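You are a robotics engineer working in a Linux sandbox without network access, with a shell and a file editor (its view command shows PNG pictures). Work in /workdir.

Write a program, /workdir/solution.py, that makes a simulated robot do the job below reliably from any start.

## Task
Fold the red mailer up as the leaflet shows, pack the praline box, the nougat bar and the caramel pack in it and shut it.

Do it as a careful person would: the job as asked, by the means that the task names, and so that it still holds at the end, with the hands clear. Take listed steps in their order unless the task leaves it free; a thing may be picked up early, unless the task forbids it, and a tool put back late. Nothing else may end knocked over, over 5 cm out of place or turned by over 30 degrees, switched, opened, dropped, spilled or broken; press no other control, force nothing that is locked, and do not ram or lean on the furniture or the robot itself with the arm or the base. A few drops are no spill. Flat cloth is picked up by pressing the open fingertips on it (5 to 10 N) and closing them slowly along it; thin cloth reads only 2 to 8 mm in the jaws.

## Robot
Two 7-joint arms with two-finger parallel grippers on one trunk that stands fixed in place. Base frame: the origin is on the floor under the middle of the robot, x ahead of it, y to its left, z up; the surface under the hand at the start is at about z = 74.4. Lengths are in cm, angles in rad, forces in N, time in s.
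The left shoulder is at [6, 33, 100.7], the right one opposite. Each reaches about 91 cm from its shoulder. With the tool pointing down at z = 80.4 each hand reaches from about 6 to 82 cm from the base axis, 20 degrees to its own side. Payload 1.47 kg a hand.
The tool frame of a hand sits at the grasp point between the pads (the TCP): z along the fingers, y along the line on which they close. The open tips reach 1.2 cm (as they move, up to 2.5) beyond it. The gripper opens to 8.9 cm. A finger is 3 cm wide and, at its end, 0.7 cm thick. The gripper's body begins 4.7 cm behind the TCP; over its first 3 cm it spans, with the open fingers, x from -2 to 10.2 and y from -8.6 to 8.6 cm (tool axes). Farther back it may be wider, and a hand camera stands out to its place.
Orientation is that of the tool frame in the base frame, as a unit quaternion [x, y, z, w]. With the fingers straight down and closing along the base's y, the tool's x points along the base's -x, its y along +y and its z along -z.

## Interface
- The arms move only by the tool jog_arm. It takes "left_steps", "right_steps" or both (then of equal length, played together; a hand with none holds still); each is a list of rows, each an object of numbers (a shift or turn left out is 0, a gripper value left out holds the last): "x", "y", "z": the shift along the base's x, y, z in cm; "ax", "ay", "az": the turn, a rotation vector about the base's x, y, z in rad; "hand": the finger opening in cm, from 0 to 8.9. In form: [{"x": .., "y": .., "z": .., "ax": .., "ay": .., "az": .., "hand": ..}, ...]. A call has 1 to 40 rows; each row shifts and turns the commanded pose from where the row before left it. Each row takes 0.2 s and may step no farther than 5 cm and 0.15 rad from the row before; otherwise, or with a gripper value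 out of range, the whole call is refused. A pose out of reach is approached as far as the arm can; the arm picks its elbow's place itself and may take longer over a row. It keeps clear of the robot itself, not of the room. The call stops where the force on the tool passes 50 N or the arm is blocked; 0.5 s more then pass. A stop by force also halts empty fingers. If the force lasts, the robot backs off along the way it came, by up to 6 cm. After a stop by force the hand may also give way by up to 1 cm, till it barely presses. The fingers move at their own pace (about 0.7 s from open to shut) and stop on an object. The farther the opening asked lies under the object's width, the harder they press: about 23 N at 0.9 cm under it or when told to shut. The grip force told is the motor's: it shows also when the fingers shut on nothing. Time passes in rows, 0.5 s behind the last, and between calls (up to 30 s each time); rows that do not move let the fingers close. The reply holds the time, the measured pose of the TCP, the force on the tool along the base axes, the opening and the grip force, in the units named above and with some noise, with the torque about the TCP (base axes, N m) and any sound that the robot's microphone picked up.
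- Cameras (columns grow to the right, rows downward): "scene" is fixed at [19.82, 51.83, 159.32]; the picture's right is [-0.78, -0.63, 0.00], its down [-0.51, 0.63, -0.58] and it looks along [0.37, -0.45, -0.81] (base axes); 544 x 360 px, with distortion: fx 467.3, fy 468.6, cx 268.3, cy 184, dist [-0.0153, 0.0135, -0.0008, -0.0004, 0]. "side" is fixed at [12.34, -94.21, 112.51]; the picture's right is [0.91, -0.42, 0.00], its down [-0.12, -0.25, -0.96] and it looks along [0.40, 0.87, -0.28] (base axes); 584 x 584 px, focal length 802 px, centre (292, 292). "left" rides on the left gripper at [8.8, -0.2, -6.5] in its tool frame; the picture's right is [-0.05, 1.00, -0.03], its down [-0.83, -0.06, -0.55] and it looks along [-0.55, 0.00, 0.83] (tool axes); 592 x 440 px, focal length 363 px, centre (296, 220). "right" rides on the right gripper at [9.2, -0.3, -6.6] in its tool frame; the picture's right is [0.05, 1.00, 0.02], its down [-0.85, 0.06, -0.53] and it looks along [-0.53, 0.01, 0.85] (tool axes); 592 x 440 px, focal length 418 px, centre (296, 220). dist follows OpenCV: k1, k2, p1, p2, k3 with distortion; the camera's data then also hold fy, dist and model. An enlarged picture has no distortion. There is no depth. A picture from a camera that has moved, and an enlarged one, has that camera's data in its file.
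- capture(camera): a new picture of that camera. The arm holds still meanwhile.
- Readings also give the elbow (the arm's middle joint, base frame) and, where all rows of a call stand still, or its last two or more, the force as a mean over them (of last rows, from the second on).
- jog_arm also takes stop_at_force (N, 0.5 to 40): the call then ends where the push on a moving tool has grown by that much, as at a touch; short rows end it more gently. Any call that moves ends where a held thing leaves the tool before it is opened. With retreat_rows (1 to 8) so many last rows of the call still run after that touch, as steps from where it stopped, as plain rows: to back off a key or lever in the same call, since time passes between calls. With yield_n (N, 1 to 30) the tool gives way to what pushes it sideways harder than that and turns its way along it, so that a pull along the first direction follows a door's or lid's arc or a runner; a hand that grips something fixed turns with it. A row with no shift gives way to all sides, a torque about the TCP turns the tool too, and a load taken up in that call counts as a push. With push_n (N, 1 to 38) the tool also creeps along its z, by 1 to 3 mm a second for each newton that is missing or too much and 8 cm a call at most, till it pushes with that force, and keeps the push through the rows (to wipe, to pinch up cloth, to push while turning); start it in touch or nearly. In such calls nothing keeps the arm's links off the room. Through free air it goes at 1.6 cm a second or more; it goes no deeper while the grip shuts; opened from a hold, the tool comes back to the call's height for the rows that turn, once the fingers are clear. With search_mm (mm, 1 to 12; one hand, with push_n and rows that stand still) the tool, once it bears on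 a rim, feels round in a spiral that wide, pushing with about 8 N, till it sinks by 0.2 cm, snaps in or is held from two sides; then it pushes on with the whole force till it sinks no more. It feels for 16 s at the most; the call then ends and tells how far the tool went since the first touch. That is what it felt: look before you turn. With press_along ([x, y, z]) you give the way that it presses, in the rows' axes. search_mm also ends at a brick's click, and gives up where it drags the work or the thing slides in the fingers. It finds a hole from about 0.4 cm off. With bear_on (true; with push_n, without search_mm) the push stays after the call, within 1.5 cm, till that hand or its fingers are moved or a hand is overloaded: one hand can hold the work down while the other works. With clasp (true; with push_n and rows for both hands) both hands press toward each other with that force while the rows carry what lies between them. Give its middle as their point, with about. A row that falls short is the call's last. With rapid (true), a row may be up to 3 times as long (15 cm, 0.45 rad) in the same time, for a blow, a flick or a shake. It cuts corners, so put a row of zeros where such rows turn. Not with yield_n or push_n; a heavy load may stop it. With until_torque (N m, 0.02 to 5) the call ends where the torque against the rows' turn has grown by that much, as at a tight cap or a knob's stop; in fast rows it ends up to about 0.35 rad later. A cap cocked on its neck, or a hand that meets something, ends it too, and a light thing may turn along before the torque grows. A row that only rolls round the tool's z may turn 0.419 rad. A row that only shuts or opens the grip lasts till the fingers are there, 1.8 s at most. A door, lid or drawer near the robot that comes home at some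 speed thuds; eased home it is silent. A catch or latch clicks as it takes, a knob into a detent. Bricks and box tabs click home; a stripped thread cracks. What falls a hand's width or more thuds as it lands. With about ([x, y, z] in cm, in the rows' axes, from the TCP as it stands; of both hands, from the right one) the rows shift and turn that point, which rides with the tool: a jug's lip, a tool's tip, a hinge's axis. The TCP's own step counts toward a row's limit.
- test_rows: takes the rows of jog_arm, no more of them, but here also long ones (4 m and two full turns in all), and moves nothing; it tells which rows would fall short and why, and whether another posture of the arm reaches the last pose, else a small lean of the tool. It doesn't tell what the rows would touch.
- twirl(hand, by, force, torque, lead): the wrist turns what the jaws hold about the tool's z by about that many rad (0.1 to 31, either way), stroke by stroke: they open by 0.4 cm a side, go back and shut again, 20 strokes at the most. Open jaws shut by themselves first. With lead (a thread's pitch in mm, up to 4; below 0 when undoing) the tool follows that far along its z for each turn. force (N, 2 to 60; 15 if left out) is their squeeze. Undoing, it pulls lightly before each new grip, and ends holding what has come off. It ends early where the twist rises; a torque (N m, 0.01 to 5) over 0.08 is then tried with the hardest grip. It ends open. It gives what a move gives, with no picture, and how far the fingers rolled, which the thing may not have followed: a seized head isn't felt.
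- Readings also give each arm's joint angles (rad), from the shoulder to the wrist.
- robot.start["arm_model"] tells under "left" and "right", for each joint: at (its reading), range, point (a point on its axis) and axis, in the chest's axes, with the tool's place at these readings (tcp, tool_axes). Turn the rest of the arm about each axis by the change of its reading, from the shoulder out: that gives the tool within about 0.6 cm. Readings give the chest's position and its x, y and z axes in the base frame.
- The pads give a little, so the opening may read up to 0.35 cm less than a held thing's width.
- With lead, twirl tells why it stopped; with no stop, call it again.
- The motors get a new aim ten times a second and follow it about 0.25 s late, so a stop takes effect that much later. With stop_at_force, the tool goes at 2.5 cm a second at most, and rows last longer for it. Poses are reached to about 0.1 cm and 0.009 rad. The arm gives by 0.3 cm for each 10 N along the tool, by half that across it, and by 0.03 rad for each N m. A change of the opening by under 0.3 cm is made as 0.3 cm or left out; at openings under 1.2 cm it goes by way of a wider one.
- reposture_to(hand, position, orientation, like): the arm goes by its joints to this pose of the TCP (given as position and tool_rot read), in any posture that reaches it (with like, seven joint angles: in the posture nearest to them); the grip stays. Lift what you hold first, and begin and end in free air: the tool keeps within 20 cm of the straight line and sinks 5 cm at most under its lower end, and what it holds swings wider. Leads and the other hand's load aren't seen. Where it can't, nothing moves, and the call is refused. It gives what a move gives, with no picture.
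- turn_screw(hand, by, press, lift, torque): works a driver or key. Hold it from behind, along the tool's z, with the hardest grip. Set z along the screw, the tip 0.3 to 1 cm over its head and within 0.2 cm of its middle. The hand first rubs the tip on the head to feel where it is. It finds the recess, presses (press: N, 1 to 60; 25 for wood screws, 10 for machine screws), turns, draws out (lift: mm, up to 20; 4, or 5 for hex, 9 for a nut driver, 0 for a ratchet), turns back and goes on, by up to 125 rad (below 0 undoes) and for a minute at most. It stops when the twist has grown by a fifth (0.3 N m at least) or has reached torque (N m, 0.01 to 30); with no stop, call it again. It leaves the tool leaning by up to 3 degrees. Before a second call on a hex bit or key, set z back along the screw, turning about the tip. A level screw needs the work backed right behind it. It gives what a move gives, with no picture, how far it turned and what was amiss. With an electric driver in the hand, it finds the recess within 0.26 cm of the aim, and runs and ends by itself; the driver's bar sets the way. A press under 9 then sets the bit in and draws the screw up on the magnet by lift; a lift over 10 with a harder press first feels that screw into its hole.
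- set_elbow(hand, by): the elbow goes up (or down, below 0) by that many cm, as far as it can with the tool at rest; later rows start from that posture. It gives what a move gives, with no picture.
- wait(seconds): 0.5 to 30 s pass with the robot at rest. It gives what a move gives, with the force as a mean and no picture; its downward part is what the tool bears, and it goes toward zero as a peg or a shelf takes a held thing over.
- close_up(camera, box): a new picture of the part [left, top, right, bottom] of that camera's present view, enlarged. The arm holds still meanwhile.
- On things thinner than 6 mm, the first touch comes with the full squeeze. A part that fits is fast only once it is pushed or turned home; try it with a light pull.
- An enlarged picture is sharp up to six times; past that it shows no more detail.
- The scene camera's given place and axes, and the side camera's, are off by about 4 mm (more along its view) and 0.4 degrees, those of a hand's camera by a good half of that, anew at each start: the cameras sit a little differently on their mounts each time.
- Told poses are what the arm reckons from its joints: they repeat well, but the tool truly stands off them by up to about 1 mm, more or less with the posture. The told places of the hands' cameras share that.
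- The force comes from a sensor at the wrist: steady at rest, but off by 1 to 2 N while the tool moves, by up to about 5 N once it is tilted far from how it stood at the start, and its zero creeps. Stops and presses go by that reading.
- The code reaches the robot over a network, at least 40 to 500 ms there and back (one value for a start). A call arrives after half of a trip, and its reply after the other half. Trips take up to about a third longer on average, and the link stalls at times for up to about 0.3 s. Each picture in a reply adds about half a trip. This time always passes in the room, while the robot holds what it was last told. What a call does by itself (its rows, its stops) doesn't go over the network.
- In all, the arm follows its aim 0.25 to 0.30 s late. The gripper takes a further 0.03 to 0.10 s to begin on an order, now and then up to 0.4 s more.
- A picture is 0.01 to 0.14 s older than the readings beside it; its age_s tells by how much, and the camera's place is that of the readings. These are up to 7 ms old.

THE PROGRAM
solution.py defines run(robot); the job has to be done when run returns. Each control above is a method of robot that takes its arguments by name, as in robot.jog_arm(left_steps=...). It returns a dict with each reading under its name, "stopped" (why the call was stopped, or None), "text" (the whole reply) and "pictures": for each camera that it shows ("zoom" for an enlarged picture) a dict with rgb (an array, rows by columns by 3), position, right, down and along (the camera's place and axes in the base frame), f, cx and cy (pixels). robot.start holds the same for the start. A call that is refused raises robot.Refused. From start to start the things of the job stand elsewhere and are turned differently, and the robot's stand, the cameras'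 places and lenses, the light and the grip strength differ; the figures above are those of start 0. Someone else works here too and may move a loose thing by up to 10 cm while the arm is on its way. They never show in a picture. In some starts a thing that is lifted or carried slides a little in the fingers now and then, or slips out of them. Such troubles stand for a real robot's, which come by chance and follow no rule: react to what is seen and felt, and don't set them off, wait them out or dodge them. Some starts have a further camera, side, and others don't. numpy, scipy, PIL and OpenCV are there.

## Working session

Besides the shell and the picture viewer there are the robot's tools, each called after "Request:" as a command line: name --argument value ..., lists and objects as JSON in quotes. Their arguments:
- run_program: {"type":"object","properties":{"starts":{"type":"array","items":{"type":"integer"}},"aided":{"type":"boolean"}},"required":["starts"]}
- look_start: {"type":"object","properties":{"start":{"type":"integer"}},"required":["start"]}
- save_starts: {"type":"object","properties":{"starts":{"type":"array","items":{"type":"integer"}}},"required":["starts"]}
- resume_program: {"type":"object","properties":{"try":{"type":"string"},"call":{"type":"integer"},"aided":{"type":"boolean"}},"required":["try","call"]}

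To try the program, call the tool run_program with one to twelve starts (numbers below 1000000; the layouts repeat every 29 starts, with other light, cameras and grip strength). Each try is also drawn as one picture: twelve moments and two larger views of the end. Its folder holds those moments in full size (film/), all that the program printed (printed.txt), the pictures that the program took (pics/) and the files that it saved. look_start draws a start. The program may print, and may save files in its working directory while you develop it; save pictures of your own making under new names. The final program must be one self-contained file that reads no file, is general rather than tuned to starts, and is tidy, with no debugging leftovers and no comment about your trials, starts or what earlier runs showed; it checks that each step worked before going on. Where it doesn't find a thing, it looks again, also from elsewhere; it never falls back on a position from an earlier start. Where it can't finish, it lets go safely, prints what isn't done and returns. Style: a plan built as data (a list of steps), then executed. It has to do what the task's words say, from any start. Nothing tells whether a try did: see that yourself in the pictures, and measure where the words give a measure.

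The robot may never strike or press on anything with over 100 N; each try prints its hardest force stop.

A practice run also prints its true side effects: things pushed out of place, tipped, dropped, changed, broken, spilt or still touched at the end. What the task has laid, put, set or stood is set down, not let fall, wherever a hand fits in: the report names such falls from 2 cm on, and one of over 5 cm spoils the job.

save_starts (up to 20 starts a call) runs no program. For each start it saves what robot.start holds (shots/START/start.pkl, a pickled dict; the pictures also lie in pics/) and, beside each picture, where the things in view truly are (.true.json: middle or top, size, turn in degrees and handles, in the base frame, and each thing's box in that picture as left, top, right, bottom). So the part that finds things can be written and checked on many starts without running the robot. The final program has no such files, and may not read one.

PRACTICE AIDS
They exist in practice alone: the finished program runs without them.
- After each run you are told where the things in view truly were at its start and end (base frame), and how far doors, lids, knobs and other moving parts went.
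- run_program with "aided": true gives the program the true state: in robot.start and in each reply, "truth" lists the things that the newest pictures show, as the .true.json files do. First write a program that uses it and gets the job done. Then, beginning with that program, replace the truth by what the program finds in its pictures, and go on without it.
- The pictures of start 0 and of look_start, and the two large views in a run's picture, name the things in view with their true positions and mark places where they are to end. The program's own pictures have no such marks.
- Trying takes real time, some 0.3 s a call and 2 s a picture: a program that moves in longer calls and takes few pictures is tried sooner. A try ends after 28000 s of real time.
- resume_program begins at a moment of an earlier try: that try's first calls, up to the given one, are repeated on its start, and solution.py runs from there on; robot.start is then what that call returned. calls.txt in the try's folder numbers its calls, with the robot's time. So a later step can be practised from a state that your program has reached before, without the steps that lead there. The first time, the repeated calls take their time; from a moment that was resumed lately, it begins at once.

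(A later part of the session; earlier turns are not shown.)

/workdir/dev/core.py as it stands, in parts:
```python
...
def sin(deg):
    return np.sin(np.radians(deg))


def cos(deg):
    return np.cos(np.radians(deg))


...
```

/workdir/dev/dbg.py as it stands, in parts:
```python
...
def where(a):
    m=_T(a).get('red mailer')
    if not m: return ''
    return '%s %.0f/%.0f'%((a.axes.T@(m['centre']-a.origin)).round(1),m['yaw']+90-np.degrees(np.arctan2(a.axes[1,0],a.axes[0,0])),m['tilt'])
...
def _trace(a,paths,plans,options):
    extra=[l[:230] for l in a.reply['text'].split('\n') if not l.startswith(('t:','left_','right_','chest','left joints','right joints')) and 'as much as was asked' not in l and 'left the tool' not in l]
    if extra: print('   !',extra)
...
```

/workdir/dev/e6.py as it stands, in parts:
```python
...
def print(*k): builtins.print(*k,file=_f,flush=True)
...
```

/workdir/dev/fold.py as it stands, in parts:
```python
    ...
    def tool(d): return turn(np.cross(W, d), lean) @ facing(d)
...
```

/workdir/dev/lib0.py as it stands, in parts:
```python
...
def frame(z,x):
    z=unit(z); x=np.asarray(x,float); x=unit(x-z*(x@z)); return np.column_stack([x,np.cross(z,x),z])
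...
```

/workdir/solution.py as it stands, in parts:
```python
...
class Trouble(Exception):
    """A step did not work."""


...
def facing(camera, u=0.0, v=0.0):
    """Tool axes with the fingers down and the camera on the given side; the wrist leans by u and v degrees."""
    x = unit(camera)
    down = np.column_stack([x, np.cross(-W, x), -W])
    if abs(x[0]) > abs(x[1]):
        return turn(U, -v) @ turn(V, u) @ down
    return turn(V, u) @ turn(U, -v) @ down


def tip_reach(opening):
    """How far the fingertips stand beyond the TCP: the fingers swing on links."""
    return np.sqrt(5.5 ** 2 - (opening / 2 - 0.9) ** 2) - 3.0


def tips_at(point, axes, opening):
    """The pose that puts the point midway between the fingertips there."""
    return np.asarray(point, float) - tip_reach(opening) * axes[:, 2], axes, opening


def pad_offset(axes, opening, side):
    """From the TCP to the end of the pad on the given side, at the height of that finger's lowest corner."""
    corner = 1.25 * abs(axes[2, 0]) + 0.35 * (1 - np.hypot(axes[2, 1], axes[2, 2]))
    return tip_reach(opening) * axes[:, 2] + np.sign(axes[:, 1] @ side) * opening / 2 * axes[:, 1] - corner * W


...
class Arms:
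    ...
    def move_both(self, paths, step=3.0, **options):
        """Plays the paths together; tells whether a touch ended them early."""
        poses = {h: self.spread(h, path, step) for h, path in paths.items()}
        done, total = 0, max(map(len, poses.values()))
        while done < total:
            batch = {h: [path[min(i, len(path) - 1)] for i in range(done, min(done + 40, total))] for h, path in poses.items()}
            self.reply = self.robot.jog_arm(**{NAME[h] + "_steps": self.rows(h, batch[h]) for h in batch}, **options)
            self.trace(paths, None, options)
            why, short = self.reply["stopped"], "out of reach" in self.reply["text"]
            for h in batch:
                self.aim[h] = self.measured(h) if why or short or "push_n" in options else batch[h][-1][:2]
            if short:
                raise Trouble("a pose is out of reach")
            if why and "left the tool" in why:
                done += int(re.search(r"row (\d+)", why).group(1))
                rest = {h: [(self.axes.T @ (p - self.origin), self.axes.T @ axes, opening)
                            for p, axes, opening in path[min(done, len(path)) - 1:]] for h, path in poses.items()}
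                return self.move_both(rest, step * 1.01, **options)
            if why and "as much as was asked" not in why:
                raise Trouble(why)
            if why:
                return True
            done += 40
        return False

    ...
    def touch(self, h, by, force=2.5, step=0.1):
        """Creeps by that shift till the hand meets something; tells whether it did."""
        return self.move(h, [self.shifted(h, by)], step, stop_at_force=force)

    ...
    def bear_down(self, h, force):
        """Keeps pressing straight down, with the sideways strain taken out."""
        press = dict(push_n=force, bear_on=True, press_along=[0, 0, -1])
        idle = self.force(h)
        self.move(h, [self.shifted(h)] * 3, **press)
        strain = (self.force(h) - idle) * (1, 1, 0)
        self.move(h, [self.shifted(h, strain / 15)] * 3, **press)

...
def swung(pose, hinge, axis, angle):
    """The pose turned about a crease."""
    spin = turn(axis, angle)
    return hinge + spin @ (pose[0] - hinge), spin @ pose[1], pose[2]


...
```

View /tmp/m.png

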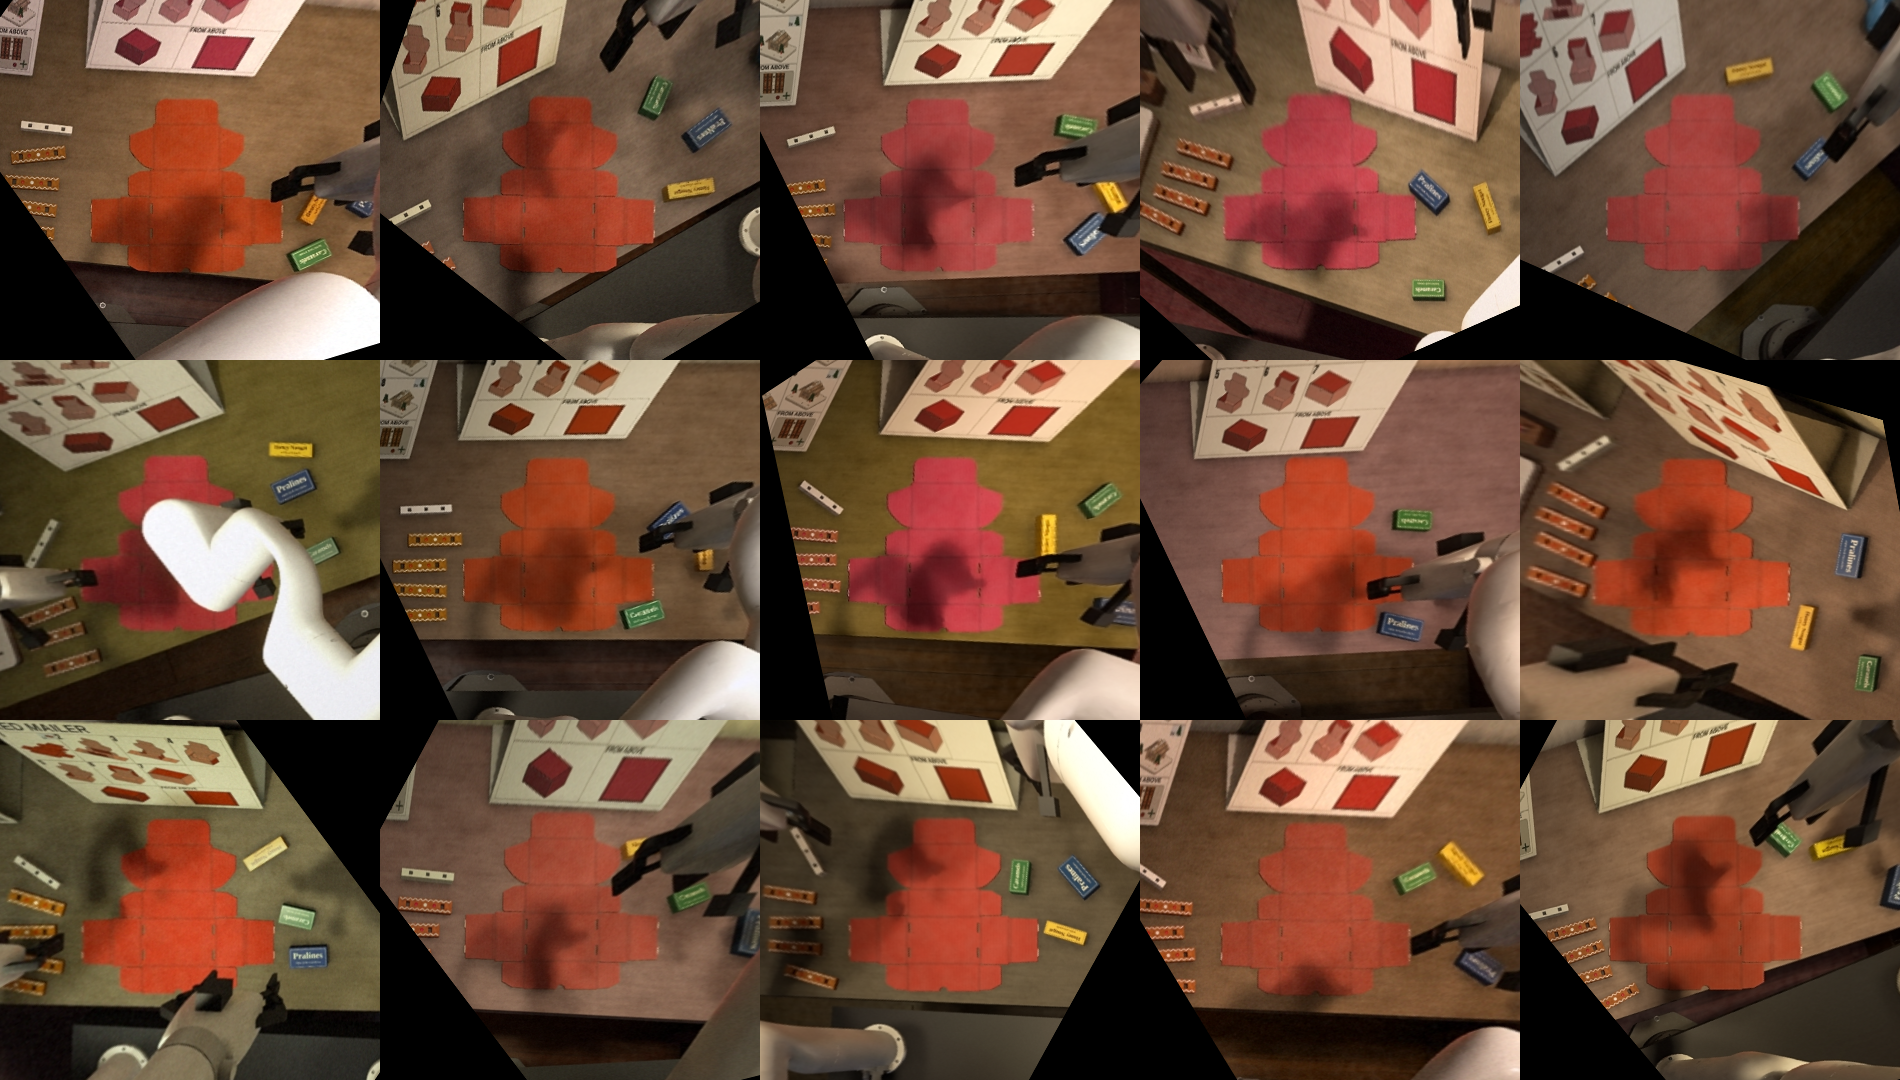

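```bash
cd /workdir; cat > dev/kin.py <<'E'
import pickle,numpy as np
from scipy.spatial.transform import Rotation as Rot
np.set_printoptions(precision=2,suppress=True,linewidth=200)
LAY={0:(42.8,3.3,3),1:(34.1,10.9,-30),2:(40.9,18.4,0),3:(49.6,13,12),4:(56.7,24.1,-47),5:(44.7,23.1,-15),6:(44.1,17.1,0),7:(48.7,26.7,8),8:(51.7,10.4,-3),9:(43.8,24.8,19),10:(37.6,21.8,3),11:(47.9,18.8,-3),12:(34.3,18.2,3),13:(52,21.2,-2),14:(36.1,13.7,-22)}
def Rz(d): return Rot.from_euler('z',d,degrees=True).as_matrix()
class K:
    def __init__(s,m,chest=(0,0,100.7)):
        s.at,s.rng,s.pt,s.ax=(np.array(m[k],float) for k in('at','range','point','axis')); s.pt=s.pt+chest
        s.tcp=np.array(m['tcp'])+chest; s.T=np.array(m['tool_axes']).T
        s.S=np.array([np.cross(np.eye(3),a) for a in s.ax]); s.S2=s.S@s.S
    def fk(s,q):
        q=np.atleast_2d(q); d=(q-s.at)[:,:,None,None]; Ri=np.eye(3)+np.sin(d)*s.S+(1-np.cos(d))*s.S2
        R=np.tile(np.eye(3),(len(q),1,1)); p=np.tile(s.pt[0],(len(q),1)); P=[];A=[]
        nxt=np.vstack([s.pt[1:],s.tcp])-s.pt
        for i in range(7):
            P.append(p);A.append(R@s.ax[i]); R=R@Ri[:,i]; p=p+R@nxt[i]
        return p,R@s.T,np.stack(P,1),np.stack(A,1)
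    def step(s,q,p,T,w=np.ones(7),lam=1e-3,n=2,mx=0.5):
        for _ in range(n):
            x,R,P,A=s.fk(q)
            e=np.hstack([(p-x)/100,0.3*Rot.from_matrix(T@R.transpose(0,2,1)).as_rotvec()])
            J=np.concatenate([np.cross(A,x[:,None]-P)/100,0.3*A],2).transpose(0,2,1)*w
            dq=(J.transpose(0,2,1)@np.linalg.solve(J@J.transpose(0,2,1)+lam**2*np.eye(6),e[...,None]))[...,0]*w
            dq*=np.minimum(1,mx/(np.abs(dq).max(1,keepdims=True)+1e-9))
            q=np.clip(q+dq,s.rng[:,0],s.rng[:,1])
        return q,np.linalg.norm(e,axis=1)*100
def arms(start=0):
    d=pickle.load(open(f'/workdir/shots/{start}/start.pkl','rb'))
    return {1:K(d['arm_model']['left']),-1:K(d['arm_model']['right'])}
if __name__=='__main__':
  for st,z in((0,74.4),(3,73.7)):
    A=arms(st); L=pickle.load(open(f'/workdir/runs/046_start{st}/poses.pkl','rb')); x,y,yaw=LAY[st]; R=Rz(yaw); o=np.array([x,y,z])
    print(A[-1].ax[0],A[1].ax[0])
    for h in(1,-1):
        rows=[r for r in L if r[1]==h]; q=np.array([rows[0][5]]); prev=rows[0][5]
        for n,_,p,t,g,qq in rows:
            if qq!=prev:
                err=q[0]-qq
                if np.abs(err).max()>0.15: print(st,h,n[:16],np.array(prev),'->',np.array(qq),'err',err)
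                q=np.array([qq]); prev=qq
            q,e=A[h].step(q,o+R@p,R@t,n=3)
E
python3 dev/kin.py
```

```text
[0. 0. 1.] [ 0.  0. -1.]
0 1 2 lift_wall[1, - [ 0.39 -0.23  0.18  2.85  1.03  0.46 -0.3 ] -> [ 0.02 -0.12  0.72  2.79  2.96  0.17 -2.04] err [ 0.17  0.01 -0.19 -0.    0.03 -0.01 -0.06]
0 1 7 crease_wall[-1 [-0.76  0.98  1.26  2.75  0.51 -1.03 -0.84] -> [-0.71  0.34  1.08  2.97  0.09 -0.82 -0.11] err [-0.22  0.54  0.37 -0.06  0.5  -0.18 -0.7 ]
0 1 9 hold_base[1] [-0.71  0.34  1.08  2.97  0.09 -0.82 -0.11] -> [ 0.62 -0.38 -0.44  2.59 -0.2   0.9   1.96] err [-2.63 -1.19  1.63 -0.42 -1.67 -2.56  1.1 ]
0 1 13 park[1, 14] [ 0.88  0.26 -0.31  2.42  0.98  0.43  1.33] -> [ 0.92  0.11 -0.37  2.46  0.75  0.48  1.53] err [-0.28 -0.49 -0.1   0.13 -0.97  0.42  0.44]
0 1 17 fold_ear[1, - [ 0.49 -0.4  -0.45  2.62  0.25  0.87  1.49] -> [ 0.67 -0.32 -0.29  3.09  0.29  0.09  1.66] err [-0.04 -0.03  0.08  0.03 -0.07 -0.01  0.15]
0 1 17 fold_ear[1, - [ 0.78 -0.22 -0.22  3.01  0.36  0.06  1.76] -> [ 0.98 -0.07 -0.56  2.76  0.53  0.31  1.49] err [-0.12 -0.02  0.16  0.03 -0.01 -0.02  0.08]
0 1 22 roll_side[1] [ 1.18 -0.5  -1.04  2.68 -0.95  0.61 -2.22] -> [ 1.49  0.17 -0.96  2.59 -0.2   0.19 -2.37] err [-0.02 -0.04  0.01  0.02 -0.14  0.02  0.15]
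0 1 22 roll_side[1] [ 1.48  0.17 -0.95  2.59 -0.19  0.18 -2.38] -> [ 1.39  0.22 -0.85  2.6  -0.12  0.14 -2.43] err [ 0.18 -0.06 -0.18  0.02 -0.14  0.06  0.16]
0 1 24 hold_inside[1 [ 1.67 -0.13 -1.16  2.53 -0.7   0.48 -2.03] -> [ 1.56  0.39 -0.98  2.35  1.16  0.64  1.25] err [-0.13 -0.13  0.15  0.03 -0.21 -0.08  0.19]
0 -1 3 crease_wall[-1 [-0.2   0.49  0.81  2.35 -0.16  0.27  2.18] -> [-0.38  0.36  1.01  2.36 -0.01  0.39  2.1 ] err [-0.15 -0.09  0.17 -0.04  0.09  0.11 -0.04]
0 -1 7 crease_wall[-1 [-0.19  0.49  0.8   2.34 -0.12  0.27  2.14] -> [-0.35  0.36  0.98  2.35  0.01  0.41  2.08] err [-0.17 -0.09  0.18 -0.02  0.09  0.1  -0.04]
0 -1 12 fold_ear[-1,  [-1.77  0.1   2.37  2.88 -0.18  0.04  2.31] -> [-1.41 -0.11  2.03  2.62  0.79  0.36  1.46] err [ 0.69  0.23 -0.78  0.04 -0.52 -0.09  0.32]
0 -1 21 clamp_ears[-1 [-1.63 -0.54  2.27  2.22  1.26  0.7   1.25] -> [-1.48 -0.41  2.1   2.26  1.05  0.73  1.42] err [ 0.12  0.07 -0.17 -0.   -0.48  0.07  0.28]
0 -1 23 park[-1, 16] [-1.4  -0.47  1.98  2.26  0.77  0.78  1.6 ] -> [-1.18 -0.38  1.72  2.23  0.59  0.9   1.72] err [ 0.42 -0.08 -0.7   0.19 -0.14  0.13 -0.24]
[0. 0. 1.] [ 0.  0. -1.]
3 -1 3 crease_wall[-1 [ 2.96 -0.83 -2.09  1.75 -0.53  0.79  2.35] -> [ 2.65 -1.9  -1.38  2.45 -2.2   1.78  3.06] err [ 0.41  1.68 -0.93 -0.06  0.84 -1.51 -0.01]
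```

```bash
cd /workdir; cat > dev/feas.py <<'E'
import sys; sys.path.insert(0,'/workdir/dev')
from kin import *
A=arms(0); rng=np.random.default_rng(0)
def pts(a,b,n): return a[:,None]+(b-a)[:,None]*np.linspace(0,1,n)[:,None]
def clear(k,q):
    x,R,P,_=k.fk(q); tool=pts(x-6*R[:,:,2],x-27*R[:,:,2],4); tool=np.concatenate([tool,P[:,4:5]],1)
    col=pts(P[:,0],P[:,0]-[0,0,27],5); up=pts(P[:,0],P[:,3],5)
    return np.linalg.norm(tool[:,:,None]-np.concatenate([col,up],1)[:,None],axis=3).min((1,2))
def margin(k,q):
    m=np.minimum(q-k.rng[:,0],k.rng[:,1]-q).min(1)
    return np.minimum(np.minimum(m,q[:,3]-0.6),(clear(k,q)-13.5)/15)
def study(k,path,N=150):
    q=rng.uniform(k.rng[:,0],k.rng[:,1],(N,7))*0.9; q[:,1]*=0.5;q[:,3]=2.2
    q,e=k.step(q,*path[0],n=30,lam=0.02); q=q[e<0.1]
    if not len(q): return q,np.zeros(0)
    q0=q.copy(); m=margin(k,q)
    for p,t in path[1:]:
        q,e=k.step(q,p,t,n=4,lam=0.004); m=np.minimum(m,np.where(e>0.15,-1,margin(k,q)))
    return q0,m
if __name__=='__main__':
  L=pickle.load(open('/workdir/runs/046_start0/poses.pkl','rb'))
  steps={}
  for n,h,p,t,g,q in L:
    if p[2]<10 and '[%d'%h in n: steps.setdefault((n,h),[]).append((p,t))
  print(' '*24,' '.join('%6d'%s for s in LAY))
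  for (n,h),path in steps.items():
    if 'park' in n or n[:2] in('4 ','14'): continue
    if 'crease' in n or 'clamp' in n or 'hold' in n or n[:2] in ('12','17','22'):
        j=[i for i in range(1,len(path)) if np.linalg.norm(path[i][0]-path[i-1][0])>3.2 or Rot.from_matrix(path[i][1]@path[i-1][1].T).magnitude()>0.16]; path=path[j[0]:] if j else path
    P=[path[0]]
    for p,t in path:
        if np.linalg.norm(p-P[-1][0])>3 or Rot.from_matrix(t@P[-1][1].T).magnitude()>0.12: P.append((p,t))
    out=[]
    for s,(x,y,yaw) in LAY.items():
        R=Rz(yaw);o=np.array([x,y,74.2]); q,m=study(A[h],[(o+R@p,R@t) for p,t in P],80)
        nor=np.abs(q[:,4])<1.3
        out.append('%3d/%2d'%(max(-9,min(99,100*m[nor].max(initial=-1))),max(-9,min(99,100*m.max(initial=-1)))))
    print('%-24s'%n[:24],' '.join(out),flush=True)
E
time python3 dev/feas.py
```

```text
                              0      1      2      3      4      5      6      7      8      9     10     11     12     13     14
1 hold_base[-1]           93/94  67/88  99/99  99/99  58/61  99/99  99/99  74/74  99/99  91/91  99/99  99/99  99/99  91/91  92/93
2 lift_wall[1, -1, 25, 6  28/28  14/14  -9/16  32/32   3/ 3  39/39  13/32  24/24  45/45  -9/-7  -9/-1  28/28  -9/-9  41/41  10/10
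3 crease_wall[-1, -1]     41/44  30/41  71/71  17/17  -9/-9  58/58  56/56  -9/-9  53/53  -9/-9  46/65  39/39  78/78  -9/-9  43/43
6 lift_wall[1, 1, 15, 60  50/50  54/54  49/49  57/57  -9/-9  70/70  59/59  72/72  83/83  44/44  35/35  77/77  20/20  82/82  53/53
7 crease_wall[-1, 1]      63/63  13/32  66/66  -9/-9  77/98  73/73  71/71  -9/-9  72/72  -9/-9  69/69  81/81  53/53  48/48  32/43
9 hold_base[1]            76/80  63/63  60/60  83/84  99/99  84/84  71/71  81/82  99/99  55/73  46/58  85/87  36/62  99/99  61/62
11 fold_ear[-1, 1]        70/70  27/33  92/92  67/67  66/77  99/99  97/97  45/45  99/99  40/40  96/96  99/99  82/82  81/81  53/57
12 fold_ear[-1, -1]       29/40  47/77  37/47  68/76  61/63  84/84  53/64  72/72  54/67  83/83  59/64  68/77  47/70  86/86  43/77
16 fold_ear[1, 1]         57/57  46/46  41/41  63/63  -9/-9  65/65  51/51  63/63  81/81  39/39  28/30  66/66  17/18  75/75  44/44
17 fold_ear[1, -1]        12/41  26/26  12/39  24/54  75/75  49/50  23/23  35/36  49/50   2/25  -9/20  40/44  -9/ 0  53/54  23/35
20 lift_side[1]           61/61  70/70  61/62  72/72  -9/-9  88/88  72/72  82/82  99/99  52/52  49/49  82/82  36/36  99/99  69/69
21 clamp_ears[-1]         96/96  77/77  99/99  99/99  54/54  95/95  99/99  68/68  99/99  87/87  99/99  99/99  99/99  86/86  77/77
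22 roll_side[1]           57/84  38/65  40/62  68/83  99/99  59/69  38/78  62/88  84/84  40/68  27/48  65/90  16/48  71/86  38/60
24 hold_inside[1]         80/83  62/62  61/66  86/88  99/99  81/82  72/72  82/83  99/99  58/59  46/51  85/87  37/64  99/99  61/61
26 lift_side[-1]          73/74  22/22  80/80  99/99  98/98  82/82  88/88  98/98  98/98  99/99  82/82  97/97  65/65  99/99  35/35
real	0m7.583s
user	0m7.684s
sys	0m0.047s
```

```bash
cd /workdir; python3 - <<'E'
import sys,json,glob; sys.path.insert(0,'dev')
from kin import *
for s in range(15):
    T={}
    for f in glob.glob(f'shots/{s}/pics/*.true.json'):
        for t in json.load(open(f))['things']: T[t['name']]=t
    x,y,yaw=LAY[s]; o=''
    for n in('praline box','nougat bar','caramel pack'):
        if n not in T: o+=' | ---'; continue
        t=T[n]; c=np.array(t['centre']); d=c[:2]-(6,-33); uv=Rz(yaw).T@(c-(x,y,0)); b=np.degrees(np.arctan2(d[1],d[0]))
        o+=' | xy(%3.0f,%3.0f) uv(%3.0f,%3.0f) d=%2.0f ax=%3.0f'%(c[0],c[1],uv[0],uv[1],np.hypot(*d),(t['yaw']-b+90)%180-90)
    d=pickle.load(open(f'shots/{s}/start.pkl','rb'))
    print('%2d'%s,o,'f',round(d['pictures']['left']['f']),round(d['pictures']['right']['f']),d['pictures']['left']['rgb'].shape[:2],d['pictures']['right']['rgb'].shape[:2])
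print({k:v for k,v in d['pictures']['left'].items() if k!='rgb'}, list(d))
E
```

```text
 0  | xy( 52,-40) uv(  6,-44) d=46 ax=-18 | xy( 49,-28) uv(  4,-31) d=43 ax=-33 | xy( 36,-27) uv( -8,-30) d=30 ax=-72 f 363 418 (440, 592) (440, 592)
 1  | xy( 35,-31) uv( 22,-36) d=29 ax=-86 | xy( 25,-20) uv(  7,-32) d=23 ax= 34 | xy( 48,-24) uv( 30,-23) d=43 ax=-65 f 371 455 (440, 592) (440, 592)
 2  | xy( 37,-19) uv( -4,-37) d=34 ax=-73 | xy( 48,-23) uv(  7,-42) d=43 ax= 17 | xy( 64,-16) uv( 23,-34) d=60 ax= 62 f 373 379 (440, 592) (440, 592)
 3  | xy( 61,-13) uv(  6,-27) d=58 ax= 39 | xy( 60,-27) uv(  1,-42) d=54 ax= 25 | xy( 37,-18) uv(-18,-27) d=35 ax= 76 f 428 424 (440, 592) (440, 592)
 4  | xy( 47, -5) uv( 14,-27) d=49 ax= 54 | xy( 73, -9) uv( 35,-11) d=71 ax= 36 | xy( 55,-19) uv( 31,-31) d=51 ax=-25 f 432 372 (440, 592) (440, 592)
 5  | xy( 59,-11) uv( 23,-29) d=57 ax= 77 | xy( 68,-13) uv( 32,-29) d=65 ax= 55 | xy( 42,-13) uv(  7,-36) d=41 ax= 72 f 450 359 (440, 592) (440, 592)
 6  | xy( 58,-10) uv( 14,-28) d=57 ax=-72 | xy( 52,-19) uv(  8,-36) d=48 ax=-15 | xy( 35, -3) uv( -9,-20) d=42 ax= 62 f 363 435 (440, 592) (440, 592)
 7  | xy( 47,-16) uv( -8,-42) d=44 ax= 69 | xy( 63,  4) uv( 11,-24) d=68 ax=-26 | xy( 74, -8) uv( 20,-38) d=72 ax=-64 f 389 438 (440, 592) (440, 592)
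 8  | xy( 39, -9) uv(-12,-20) d=41 ax= 38 | xy( 50,-27) uv(  1,-37) d=45 ax= 21 | xy( 65,-13) uv( 15,-23) d=62 ax= 65 f 422 423 (440, 592) (440, 592)
 9  | xy( 63,-10) uv(  7,-39) d=61 ax=-13 | xy( 43, -5) uv(-11,-28) d=46 ax=-31 | xy( 37,-23) uv(-22,-43) d=33 ax= -6 f 387 373 (440, 592) (440, 592)
10  | xy( 36,-11) uv( -3,-32) d=37 ax= 58 | xy( 61,  1) uv( 22,-22) d=65 ax=-87 | xy( 46, -8) uv(  7,-30) d=47 ax= 47 f 400 386 (440, 592) (440, 592)
11  | xy( 46,-27) uv(  0,-46) d=40 ax=-24 | xy( 68, -3) uv( 22,-20) d=69 ax= 72 | xy( 56,-12) uv(  9,-31) d=54 ax= 85 f 375 429 (440, 592) (440, 592)
12  | xy( 51,-15) uv( 15,-34) d=49 ax= 23 | xy( 37,-13) uv(  1,-31) d=37 ax= 43 | xy( 51, -0) uv( 15,-20) d=55 ax=-39 f 439 359 (440, 592) (440, 592)
13  | xy( 45,-19) uv( -5,-41) d=41 ax= 35 | xy( 70,-15) uv( 20,-36) d=67 ax= 26 | xy( 67, -4) uv( 16,-24) d=68 ax= 88 f 405 405 (440, 592) (440, 592)
14  | xy( 30,-34) uv( 12,-47) d=24 ax=-32 | xy( 45,-24) uv( 22,-32) d=40 ax= 72 | xy( 52,-13) uv( 24,-19) d=50 ax=  2 f 387 399 (440, 592) (440, 592)
{'position': array([ 35.84,  12.18, 106.36]), 'right': array([ 0.07,  1.  , -0.02]), 'down': array([ 0.81, -0.04,  0.58]), 'along': array([ 0.58, -0.06, -0.81]), 'f': 387.0, 'cx': 296.0, 'cy': 220.0, 'age_s': 0.031} ['stopped', 'text', 't', 'left_position', 'left_tool_rot', 'left_wrist_force', 'left_ft_torque', 'left_width', 'left_finger_force', 'left_joint angles', 'left_elbow', 'right_position', 'right_tool_rot', 'right_wrist_force', 'right_ft_torque', 'right_width', 'right_finger_force', 'right_joint angles', 'right_elbow', 'chest position', 'chest axes', 'pictures', 'arm_model']
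```

```bash
cd /workdir; mkdir -p dev/old; cp dev/core.py dev/fold.py dev/dbg.py dev/old/; cat > dev/core.py <<'E'
"""Folds the red mailer up, packs the three sweets in it and shuts it.

Places are given in the mailer's frame, in cm and degrees: the origin is on the table under the middle of the
base, u points to the lid, v to the left and w up. A pose is the TCP's place, the tool's axes and the opening.
"""
import itertools
import re

import cv2
import numpy as np
from scipy import ndimage
from scipy.optimize import least_squares
from scipy.spatial.transform import Rotation as Rot

U, V, W = np.eye(3)
LEFT, RIGHT = 1, -1
BACK, FRONT = 1, -1
NAME = {LEFT: "left", RIGHT: "right"}
CARD = 0.3
RIM = 7.05
WIDE = 8.6
CRUISE = 24


class Trouble(Exception):
    """A step did not work."""


def require(condition, complaint):
    if not condition:
        raise Trouble(complaint)


# ---------------------------------------------------------------- geometry

def vec(*v):
    return np.array(v, float)


def unit(v):
    return np.asarray(v, float) / np.linalg.norm(v, axis=-1, keepdims=True)


def sin(deg):
    return np.sin(np.radians(deg))


def cos(deg):
    return np.cos(np.radians(deg))


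def heading(deg):
    return vec(cos(deg), sin(deg), 0)


def bearing(v):
    return np.degrees(np.arctan2(v[1], v[0]))


def turn(axis, deg):
    return Rot.from_rotvec(unit(axis) * np.radians(deg)).as_matrix()


def on_arc(hinge, out, radius, angle):
    return hinge + radius * (cos(angle) * out + sin(angle) * W)


def swung(pose, hinge, axis, angle):
    """The pose turned about a crease."""
    spin = turn(axis, angle)
    return hinge + spin @ (pose[0] - hinge), spin @ pose[1], pose[2]


def facing(camera, u=0.0, v=0.0):
    """Tool axes with the fingers down and the camera on the given side; the wrist leans by u and v degrees."""
    x = unit(camera)
    down = np.column_stack([x, np.cross(-W, x), -W])
    if abs(x[0]) > abs(x[1]):
        return turn(U, -v) @ turn(V, u) @ down
    return turn(V, u) @ turn(U, -v) @ down


def leaning(camera, lean):
    """Tool axes with the wrist leaning toward the camera's side."""
    return turn(np.cross(W, camera), lean) @ facing(camera)


def tip_reach(opening):
    """How far the fingertips stand beyond the TCP: the fingers swing on links."""
    return np.sqrt(5.5 ** 2 - (opening / 2 - 0.9) ** 2) - 3.0


def tips_at(point, axes, opening):
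    """The pose that puts the point midway between the fingertips there."""
    return np.asarray(point, float) - tip_reach(opening) * axes[:, 2], axes, opening


def pad_offset(axes, opening, side):
    """From the TCP to the end of the pad on the given side, at the height of that finger's lowest corner."""
    corner = 1.25 * abs(axes[2, 0]) + 0.35 * (1 - np.hypot(axes[2, 1], axes[2, 2]))
    return tip_reach(opening) * axes[:, 2] + np.sign(axes[:, 1] @ side) * opening / 2 * axes[:, 1] - corner * W


def pad_at(point, axes, opening, side):
    return np.asarray(point, float) - pad_offset(axes, opening, side), axes, opening


class Frame:
    """A level frame that stands in the base frame."""

    def __init__(self, origin, yaw):
        self.origin, self.yaw, self.axes = np.array(origin, float), yaw, turn(W, yaw)

    def to_base(self, points):
        return self.origin + np.asarray(points) @ self.axes.T

    def from_base(self, points):
        return (np.asarray(points) - self.origin) @ self.axes

    def moved(self, u, v, yaw, w=0.0):
        return Frame(self.to_base((u, v, w)), self.yaw + yaw)


# ---------------------------------------------------------------- the arms

class Arms:
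    """Both arms, moved by poses in the mailer's frame."""

    def __init__(self, robot, frame):
        self.robot, self.reply, self.frame = robot, robot.start, frame
        self.aim = {h: self.measured(h) for h in NAME}
        self.shoulders = {h: np.add(robot.start["chest position"], robot.start["arm_model"][NAME[h]]["point"][0])
                          for h in NAME}
        self.carrying = False

    def measured(self, h):
        return (np.array(self.reply[NAME[h] + "_position"], float),
                Rot.from_quat(self.reply[NAME[h] + "_tool_rot"]).as_matrix())

    def place(self, h):
        return self.frame.from_base(self.measured(h)[0])

    def width(self, h):
        return self.reply[NAME[h] + "_width"]

    def joints(self, h):
        return self.reply[NAME[h] + "_joint angles"]

    def force(self, h):
        return np.array(self.reply[NAME[h] + "_wrist_force"], float) @ self.frame.axes

    def shoulder(self, h):
        return self.frame.from_base(self.shoulders[h])

    def shifted(self, h, by=(0, 0, 0), opening=None):
        """The pose that was last asked for, shifted."""
        point, axes = self.aim[h]
        return self.frame.from_base(point) + by, self.frame.axes.T @ axes, opening

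    def slack(self, poses, frame=None):
        """The cm left, at the worst of these (hand, pose) pairs, before an arm is stretched out or folded up."""
        spare = [4.0]
        for h, (point, axes, _) in poses:
            wrist = (point - (frame or self.frame).from_base(self.shoulders[h])) @ axes - 24.7 * W
            span = np.hypot(wrist[2], np.hypot(*wrist[:2]) - 7.6)
            spare += [0.7 * (span - 14), 64.5 - span]
        return min(spare)

    def spread(self, h, path, step):
        """Fills a path in with poses no farther apart than the step, or than a row may turn."""
        point, axes, _ = self.shifted(h)
        poses = []
        for goal, tool, opening in path:
            spin = Rot.from_matrix(tool @ axes.T).as_rotvec()
            n = int(max(np.linalg.norm(goal - point) / step, np.linalg.norm(spin) / 0.145) - 1e-6) + 1
            poses += [(point + t * (goal - point), Rot.from_rotvec(t * spin).as_matrix() @ axes, opening)
                      for t in np.arange(1, n + 1) / n]
            point, axes = goal, tool
        return [(self.frame.to_base(point), self.frame.axes @ axes, opening) for point, axes, opening in poses]

    def rows(self, h, poses):
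        point, axes = self.aim[h]
        rows = []
        for goal, tool, opening in poses:
            change = np.r_[goal - point, Rot.from_matrix(tool @ axes.T).as_rotvec()]
            rows.append(dict(zip(("x", "y", "z", "ax", "ay", "az"), map(float, change))))
            if opening is not None:
                rows[-1]["hand"] = float(np.clip(opening, 0, 8.9))
            point, axes = goal, tool
        return rows

    def move_both(self, paths, step=3.0, **options):
        """Plays the paths together; tells whether a touch ended them early."""
        poses = {h: self.spread(h, path, step) for h, path in paths.items()}
        total = max(map(len, poses.values()))
        for done in range(0, total, 40):
            batch = {h: (path + path[-1:] * total)[done:min(done + 40, total)] for h, path in poses.items()}
            self.reply = self.robot.jog_arm(**{NAME[h] + "_steps": self.rows(h, batch[h]) for h in batch}, **options)
            why, short = self.reply["stopped"], "out of reach" in self.reply["text"]
            for h in batch:
                self.aim[h] = self.measured(h) if why or short or "push_n" in options else batch[h][-1][:2]
            require(not short, "a pose is out of reach")
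            if why and "left the tool" in why and not self.carrying:
                row = done + int(re.search(r"row (\d+)", why).group(1))
                rest = {h: [(self.frame.from_base(point), self.frame.axes.T @ axes, opening)
                            for point, axes, opening in path[min(row, len(path)) - 1:]] for h, path in poses.items()}
                return self.move_both(rest, step, **options)
            if why:
                require("as much as was asked" in why, why)
                return True
        return False

    def move(self, h, path, step=3.0, **options):
        return self.move_both({h: path}, step, **options)

    def touch(self, h, by, force=3.0, step=0.1):
        """Creeps by that shift till the hand meets something; tells whether it did."""
        return self.move(h, [self.shifted(h, by)], step, stop_at_force=force)

    def grip(self, h, opening):
        self.move(h, [self.shifted(h, opening=opening)] * 2)
        return self.width(h)

    def bear_down(self, h, force):
        """Keeps pressing straight down, with the sideways strain taken out."""
        press = dict(push_n=force, bear_on=True, press_along=[0, 0, -1])
        idle = self.force(h)
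        self.move(h, [self.shifted(h)] * 3, **press)
        strain = (self.force(h) - idle) * (1, 1, 0)
        self.move(h, [self.shifted(h, strain / 15)] * 3, **press)

    def wait(self, seconds):
        self.reply = self.robot.wait(seconds=seconds)

    def lean_and_roll(self, h, point, axes):
        """Splits tool axes into a lean from straight down, the arm's bearing and the camera's bearing from that."""
        swing = np.cross(-W, axes[:, 2])
        lean = swing / max(np.linalg.norm(swing), 1e-9) * np.arccos(np.clip(-axes[2, 2], -1, 1))
        outward = bearing(point - 27 * axes[:, 2] - self.shoulder(h))
        roll = bearing(Rot.from_rotvec(-lean).apply(axes[:, 0])) - outward
        return lean, outward, (roll + 180) % 360 - 180

    def travel(self, h, pose, height=CRUISE):
        """Rises to that height, crosses over, rolling the way that the wrist allows, and feels its way down."""
        (point, axes, _), (goal, tool, opening) = self.shifted(h), pose
        lean0, out0, roll0 = self.lean_and_roll(h, point, axes)
        lean1, out1, roll1 = self.lean_and_roll(h, goal, tool)
        roll0 += 360 * np.round((h * np.degrees(self.joints(h)[4] + self.joints(h)[6]) - roll0) / 360)
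        start = np.r_[point[:2], max(point[2], height), lean0, out0 + roll0]
        end = np.r_[goal[:2], max(goal[2], height), lean1, out1 + roll1]
        spin = np.hypot(end[6] - start[6], np.degrees(np.linalg.norm(lean1 - lean0)))
        n = int(max(spin / 7.5, np.linalg.norm(end[:3] - start[:3]) / 4.4)) + 2
        path = [(s[:3], Rot.from_rotvec(s[3:6]).as_matrix() @ facing(heading(s[6])), opening if i else None)
                for i, s in enumerate(np.linspace(start, end, n))]
        if goal[2] >= height:
            self.move(h, path, 4.5)
            return
        self.move(h, path + [(vec(*goal[:2], np.clip(goal[2] + 2, 11, height)), tool, opening)], 4.5)
        require(not self.move(h, [pose], 1, stop_at_force=10), "something is in the hand's way")

    def unwind(self, h):
        """Brings the elbow back over the line from shoulder to hand, where it has strayed."""
        if abs(self.joints(h)[2]) > 0.9 or abs(self.joints(h)[4]) > 1.2:
            _, outward, roll = self.lean_and_roll(h, *self.shifted(h)[:2])
            like = [-h * np.radians(outward + self.frame.yaw), 0, 0, 2.2, 0, 1.1, h * np.radians(roll)]
            point, axes = self.aim[h]
            self.reply = self.robot.reposture_to(hand=NAME[h], position=point.tolist(), like=list(map(float, like)),
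                                                 orientation=Rot.from_matrix(axes).as_quat().tolist())
            self.aim[h] = self.measured(h)

E
cat > dev/fold.py <<'E'

# ---------------------------------------------------------------- standing by and holding

def standby(h):
    """Beside the mailer, with its near side in the camera's view."""
    return vec(-2, 24 * h, CRUISE), facing(h * V), WIDE


def overhead(job, h, point, height):
    """The pose from which that hand's camera looks straight down on the point."""
    axes = leaning(heading(bearing(point - job.shoulder(h))), -32)
    return vec(*point[:2], height) - axes @ (9, 0, -6.5), axes, WIDE


def let_go(job, h, opening):
    job.grip(h, opening)
    job.move(h, [job.shifted(h, -5 * job.shifted(h)[1][:, 2])])


def park(job, h):
    if job.holds.pop(h, None) is hold_wall:
        let_go(job, h, 3)
    if np.linalg.norm(job.place(h) - standby(h)[0]) > 2:
        job.travel(h, standby(h))
        job.unwind(h)


def press_on(job, h, point, lean, opening, force):
    job.travel(h, tips_at(point + 1.3 * W, facing(h * V, v=lean * h), opening))
    require(job.touch(h, -2.1 * W, step=0.15), "there is no card under the holding hand")
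    job.bear_down(h, force)


def hold_base(job, h):
    press_on(job, h, vec(0, 3 * h, CARD), 20, 5, 26)


def hold_floor(job, h):
    press_on(job, h, vec(0, 0.5 * h, CARD), 20, 0, 26)


def hold_rim(job, h):
    press_on(job, h, vec(-1.6, 10.05 * h, RIM), 22, 5, 26)


def hold_wall(job, h):
    """Pinches a finished side wall, which also keeps the box from turning."""
    job.travel(h, tips_at((-2.2, 8.94 * h, 5.2), facing(-U, u=-10), 4.4))
    require(0.6 < job.grip(h, 0) < 1.5, "the side wall is not between the fingers")


def hold(job, h, how):
    """Pins the mailer with one hand, and has the other look where it now lies."""
    park(job, -h)
    for _ in range(3):
        if job.holds.get(h) is not how:
            if job.holds.get(h) is hold_wall:
                park(job, h)
            job.holds[h] = how
            how(job, h)
        if job.look(-h) < 1.5:
            return
        park(job, h)
    raise Trouble("the mailer does not stay in its place")


# ---------------------------------------------------------------- finding and placing the blank

def find_blank(job):
    for h in NAME:
        job.travel(h, overhead(job, h, vec(0, 22 * h - 16, 0), 55), 38)
        job.unwind(h)
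    for spot in ((0, 6), (12, 12), (-8, 0), (10, -6)):
        job.travel(LEFT, overhead(job, LEFT, vec(*spot, 0), 55))
        if job.spot_blank(LEFT):
            break
    else:
        raise Trouble("the flat mailer is not to be seen")
    views = []
    for h in NAME:
        job.travel(h, overhead(job, h, vec(6, 4 * h, 0), 42))
        views.append(job.view(h))
        park(job, h)
        views.append(job.view(h))
    job.calibrate(views)


def easy_place(job):
    """The nearest place for the blank, within the room that it takes up now, at which the arms can do every fold."""
    def extent(frame):
        points = frame.to_base(OUTLINE)
        return points[:, 0].min(), points[:, 0].max(), points[:, 1].max()

    def merit(frame):
        walls = [max(job.slack(wall_poses(end, *way), frame) for way in wall_ways(end)) for end in (FRONT, BACK)]
        shift = np.linalg.norm(frame.origin - job.frame.origin) + abs(frame.yaw - job.frame.yaw) / 3
        return min(*walls, job.slack(others, frame), 1.5) - shift / 20

    others = [(h, ear_pose(h, end, t)) for h in NAME for end in (FRONT, BACK) for t in (-20, 60, 168)]
    others += [(h, flap_grip(h, vec(0, 16.92 * h, 0), 6, 0)) for h in NAME] + [(RIGHT, (3 * W, leaning(-U, 12), 0))]
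    near, far, left = extent(job.frame)
    places = [job.frame]
    for share, x, y in itertools.product((1, 0.75, 0.5, 0.25, 0), (0, 0.5, 1), (0, 2, 4)):
        yaw = share * job.frame.yaw
        low, high, side = extent(Frame((0, 0, 0), yaw))
        places.append(Frame(((1 - x) * (near - low) + x * (far + 1 - high), left - side - y, job.frame.origin[2]), yaw))
    return max(places, key=merit)


def slide_blank(job):
    """Slides the blank to where it can be reached, with a hand on each side flap."""
    hold(job, RIGHT, hold_base)
    goal = easy_place(job)
    if goal is job.frame:
        return
    park(job, RIGHT)
    for h in NAME:
        job.travel(h, tips_at((0, 13 * h, 1.4), facing(h * V, v=10 * h), 5))
        require(job.touch(h, -2 * W), "there is no card under the hand")
    poses = {h: job.shifted(h, -0.35 * W) for h in NAME}
    shift, angle = job.frame.from_base(goal.origin), goal.yaw - job.frame.yaw
    shares = np.linspace(0, 1, int(np.linalg.norm(shift) + abs(angle) / 4) * 2 + 3)
    job.move_both({h: [(turn(W, t * angle) @ point + t * shift, turn(W, t * angle) @ axes, None) for t in shares]
                   for h, (point, axes, _) in poses.items()})
    job.move_both({h: [job.shifted(h, 3 * W)] for h in NAME}, 1)
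    job.frame = goal


# ---------------------------------------------------------------- getting a flat flap between the fingers

def lift_edge(job, h, hinge, length, push):
    """Raises a flap that lies flat, by the friction of one pad on its cut edge, and goes round that edge."""
    axes, out = facing(U, v=6 * h), h * V

    def at(radius, angle=0.0, up=0.0):
        return pad_at(on_arc(hinge, out, radius, angle) + up * W, axes, WIDE, out)

    job.travel(h, at(length - 1.4, up=0.9))
    idle = job.force(h)
    require(job.touch(h, -1.6 * W, step=0.07), "there is no flap under the finger")
    level = (job.place(h) + pad_offset(axes, WIDE, out))[2] + (job.force(h) - idle)[2] / 23
    hinge = hinge + (level - CARD) * W
    job.move(h, [at(length - 1.4, up=0.6), at(length + 0.6, up=0.6), at(length + 0.6), at(length + 0.6)], 1)
    st(job, 'level %.2f' % level, h, idle=idle)
    hinge = hinge + max(0, (job.force(h) - idle)[2] - 0.4) / 23 * W
    bite = 0.2
    for _ in range(4):
        job.move(h, [at(length - bite)], 0.3)
        felt = (job.force(h) - idle) @ out
        st(job, 'bite %.2f' % bite, h, idle=idle)
        if felt > push - 0.7:
            break
        bite += (push + 0.3 - felt) / 14
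    job.move(h, [at(length - bite + 0.3 * bite * sin(t), t) for t in (0.5, 1, 2, 4, 7, 10, *range(15, 71, 5))], 0.7)
    st(job, 'top', h, idle=idle)
    job.move(h, [at(length + 1.0, t) for t in np.linspace(70, 15, 5)], 1.5)


def flap_grip(h, hinge, radius, lean):
    """The pinch on a flap that stands at 65 degrees."""
    return tips_at(on_arc(hinge + CARD / 2 * W, h * V, radius, 65), facing(U, lean, 25 * h), 0)


def take_flap(job, h, hinge, length, push, grasp):
    """Raises a flat flap on that hand's side and pinches it."""
    axes, out = facing(U, v=25 * h), h * V
    across = grasp[1][:, 1] * np.sign(grasp[1][:, 1] @ out)
    for extra in (0, 1.5, 3, 0):
        lift_edge(job, h, hinge, length, push + extra)
        job.move(h, [pad_at(on_arc(hinge + CARD / 2 * W, out, length, t) + 1.3 * axes[:, 2], axes, 4, out)
                     for t in np.linspace(16.5, 63.5, 8)], 1)
        job.move(h, [(grasp[0] - (g - CARD) / 2 * across, grasp[1], g) for g in (4, 3.3, 2.6, 1.9, 1.3)], 0.6)
        job.move(h, [grasp] * 4)
        st(job, 'taken', h)
        if has_card(job, h):
            return
        job.travel(h, tips_at(hinge + 9 * W, axes, WIDE), 9)
    raise Trouble("the flap does not come off the table")


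def has_card(job, h):
    return 0.12 < job.width(h) < 0.8


# ---------------------------------------------------------------- front and back wall

def ear_hinge(h, end):
    return vec(9.5 * end, 9.0 * h, 0)


def with_wall(pose, end, angle):
    return swung(pose, vec(5.9 * end, 0, CARD / 2), -end * V, angle)


def wall_grip(h, end, slant, angle, opening=0, back=0):
    """A pinch on the front wall's top or on the back wall's flat ear, with that wall at the angle."""
    axes = facing(h * V, v=slant * h)
    point = vec(5.9 * end, (4 if end == FRONT else 12.4) * h, 4.0)
    return with_wall(tips_at(point - back * axes[:, 2], axes, opening), end, angle - 90)


def wall_ways(end):
    """The ways to raise a wall: which hand lifts it and leans how far, how high, and how the other hand slants."""
    leans, slants = ((25, 15, 35, 45), (10, 25, 39, 0)) if end == FRONT else ((15, 25, 35), (39,))
    return [way for way in itertools.product(NAME, leans, (60, 70, 80, 90), slants) if way[2] - way[1] <= 45]


def wall_poses(end, h, lean, top, slant):
    grasp = flap_grip(h, ear_hinge(h, end), 1.8, lean * end)
    return ([(h, tips_at(ear_hinge(h, end), facing(U, v=6 * h), WIDE)), (h, grasp), (h, with_wall(grasp, end, top))]
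            + [(-h, wall_grip(-h, end, slant, angle, back=back)) for angle, back in ((top, 6), (top, 0), (133, 0))])


def raise_wall(job, end):
    """One hand lifts the wall by an ear; the other takes it over and bends it well past upright, so that it stays."""
    h, lean, top, slant = max(wall_ways(end), key=lambda way: job.slack(wall_poses(end, *way)))
    st(job, 'way %s %.1f' % ((h, lean, top, slant), job.slack(wall_poses(end, h, lean, top, slant))))
    hold(job, -h, hold_base)
    grasp = flap_grip(h, ear_hinge(h, end), 1.8, lean * end)
    take_flap(job, h, ear_hinge(h, end), 5.45, 5, grasp)
    job.raised.add(("wall", end))
    job.move(h, [with_wall(grasp, end, t) for t in range(0, top + 1, 5)], 1)
    st(job, 'up', h)
    require(has_card(job, h), "the ear slid out of the fingers")
    del job.holds[-h]
    job.travel(-h, wall_grip(-h, end, slant, top, 3, 6))
    job.move(-h, [(*wall_grip(-h, end, slant, top)[:2], 3)], 1)
    job.grip(-h, 0)
    st(job, 'both', -h, h)
    require(has_card(job, -h), "the wall is not between the fingers")
    let_go(job, h, 5)
    park(job, h)
    job.move(-h, [wall_grip(-h, end, slant, t) for t in np.linspace(top, 133, 14)])
    st(job, 'over', -h)
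    job.wait(12)
    job.move(-h, [wall_grip(-h, end, slant, t) for t in np.linspace(133, 80, 10)])
    require(has_card(job, -h), "the wall slid out of the fingers")
    let_go(job, -h, 3)


# ---------------------------------------------------------------- ears and wings

def behind_flap(h, end, hinge, radius, angle, axes):
    """The shut fingers against the back of a flap that turns about an upright crease."""
    along = cos(angle) * h * V - sin(angle) * end * U
    push = -sin(angle) * h * V - cos(angle) * end * U
    bulk = 1.6 * abs(axes[:, 0] @ push) + 0.7 * abs(axes[:, 1] @ push) + CARD / 2
    return tips_at(hinge + radius * along - bulk * push, axes, 0)


def ear_pose(h, end, angle, wide=0):
    leans = ((10, -15, -25), (30, 27, 20)) if end == BACK else ((6, 10, 15), (3, 10, 20))
    u, v = (np.interp(angle, (0, 60, 155), lean) for lean in leans)
    hinge = vec(6.1 * end, 9.0 * h, np.interp(angle, (0, 45), (2.8, 2.4)) + wide / 4)
    return behind_flap(h, end, hinge, np.interp(angle, (0, 45), (5, 4.2)) + wide, angle, facing(h * V, u, v * h))


def wing_pose(h, angle, wide=0):
    axes = facing(h * V, np.interp(angle, (0, 60, 155), (5, -5, -28)), 18 * h)
    return behind_flap(h, BACK, vec(5.9, 8.2 * h, 12.3), 4.6 + wide, angle, axes)


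def sweep(job, h, pose_at, first, last):
    """Sweeps a flap round, holds it so that the crease sets, and checks that it was there, pushing back."""
    job.travel(h, pose_at(first + 5, 4))
    job.move(h, [pose_at(first)])
    require(not job.move(h, [pose_at(t) for t in np.linspace(first, last, 22)], 1, stop_at_force=15),
            "the flap is caught")
    job.wait(11)
    pushed = job.force(h)
    st(job, 'swept', h)
    axes = pose_at(last)[1]
    job.move(h, [(pose_at(t)[0], axes, 0) for t in np.linspace(last, 70, 8)], 1.5)
    job.wait(1)
    st(job, 'spring %.2f' % np.linalg.norm(pushed - job.force(h)), h, idle=pushed)


def fold_ear(job, h, end):
    hold(job, -h, hold_base)
    sweep(job, h, lambda *at: ear_pose(h, end, *at), -20 if end == BACK else -32, 168)


def fold_wing(job, h):
    hold(job, -h, hold_wall)
    sweep(job, h, lambda *at: wing_pose(h, *at), -18, 182)


# ---------------------------------------------------------------- side walls

def raise_side(job, h, how):
    """Creases both of a side's folds, with the inner wall as the handle."""
    hold(job, -h, how)
    fold = vec(0, 16.92 * h, CARD / 2)
    grasp = flap_grip(h, fold * V, 3.4, 0)

    def at(angle):
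        point, axes, _ = swung(grasp, fold, h * U, 0.4 * angle)
        return point - fold + on_arc(vec(0, 9.3 * h, CARD / 2), h * V, 7.55, angle), axes, 0

    take_flap(job, h, fold * V, 6.73, 7, grasp)
    job.raised.add(("side", h))
    job.move(h, [at(t) for t in np.linspace(0, 88, 19)], 1)
    st(job, '88', h)
    job.wait(10)
    job.move(h, [at(t) for t in np.linspace(88, 55, 6)], 1)
    require(has_card(job, h), "the side wall slid out of the fingers")
    let_go(job, h, 5)


def hold_ears(job, h):
    """Stands the fingertips on the top edges of a side's two ears and draws both long walls upright by them."""
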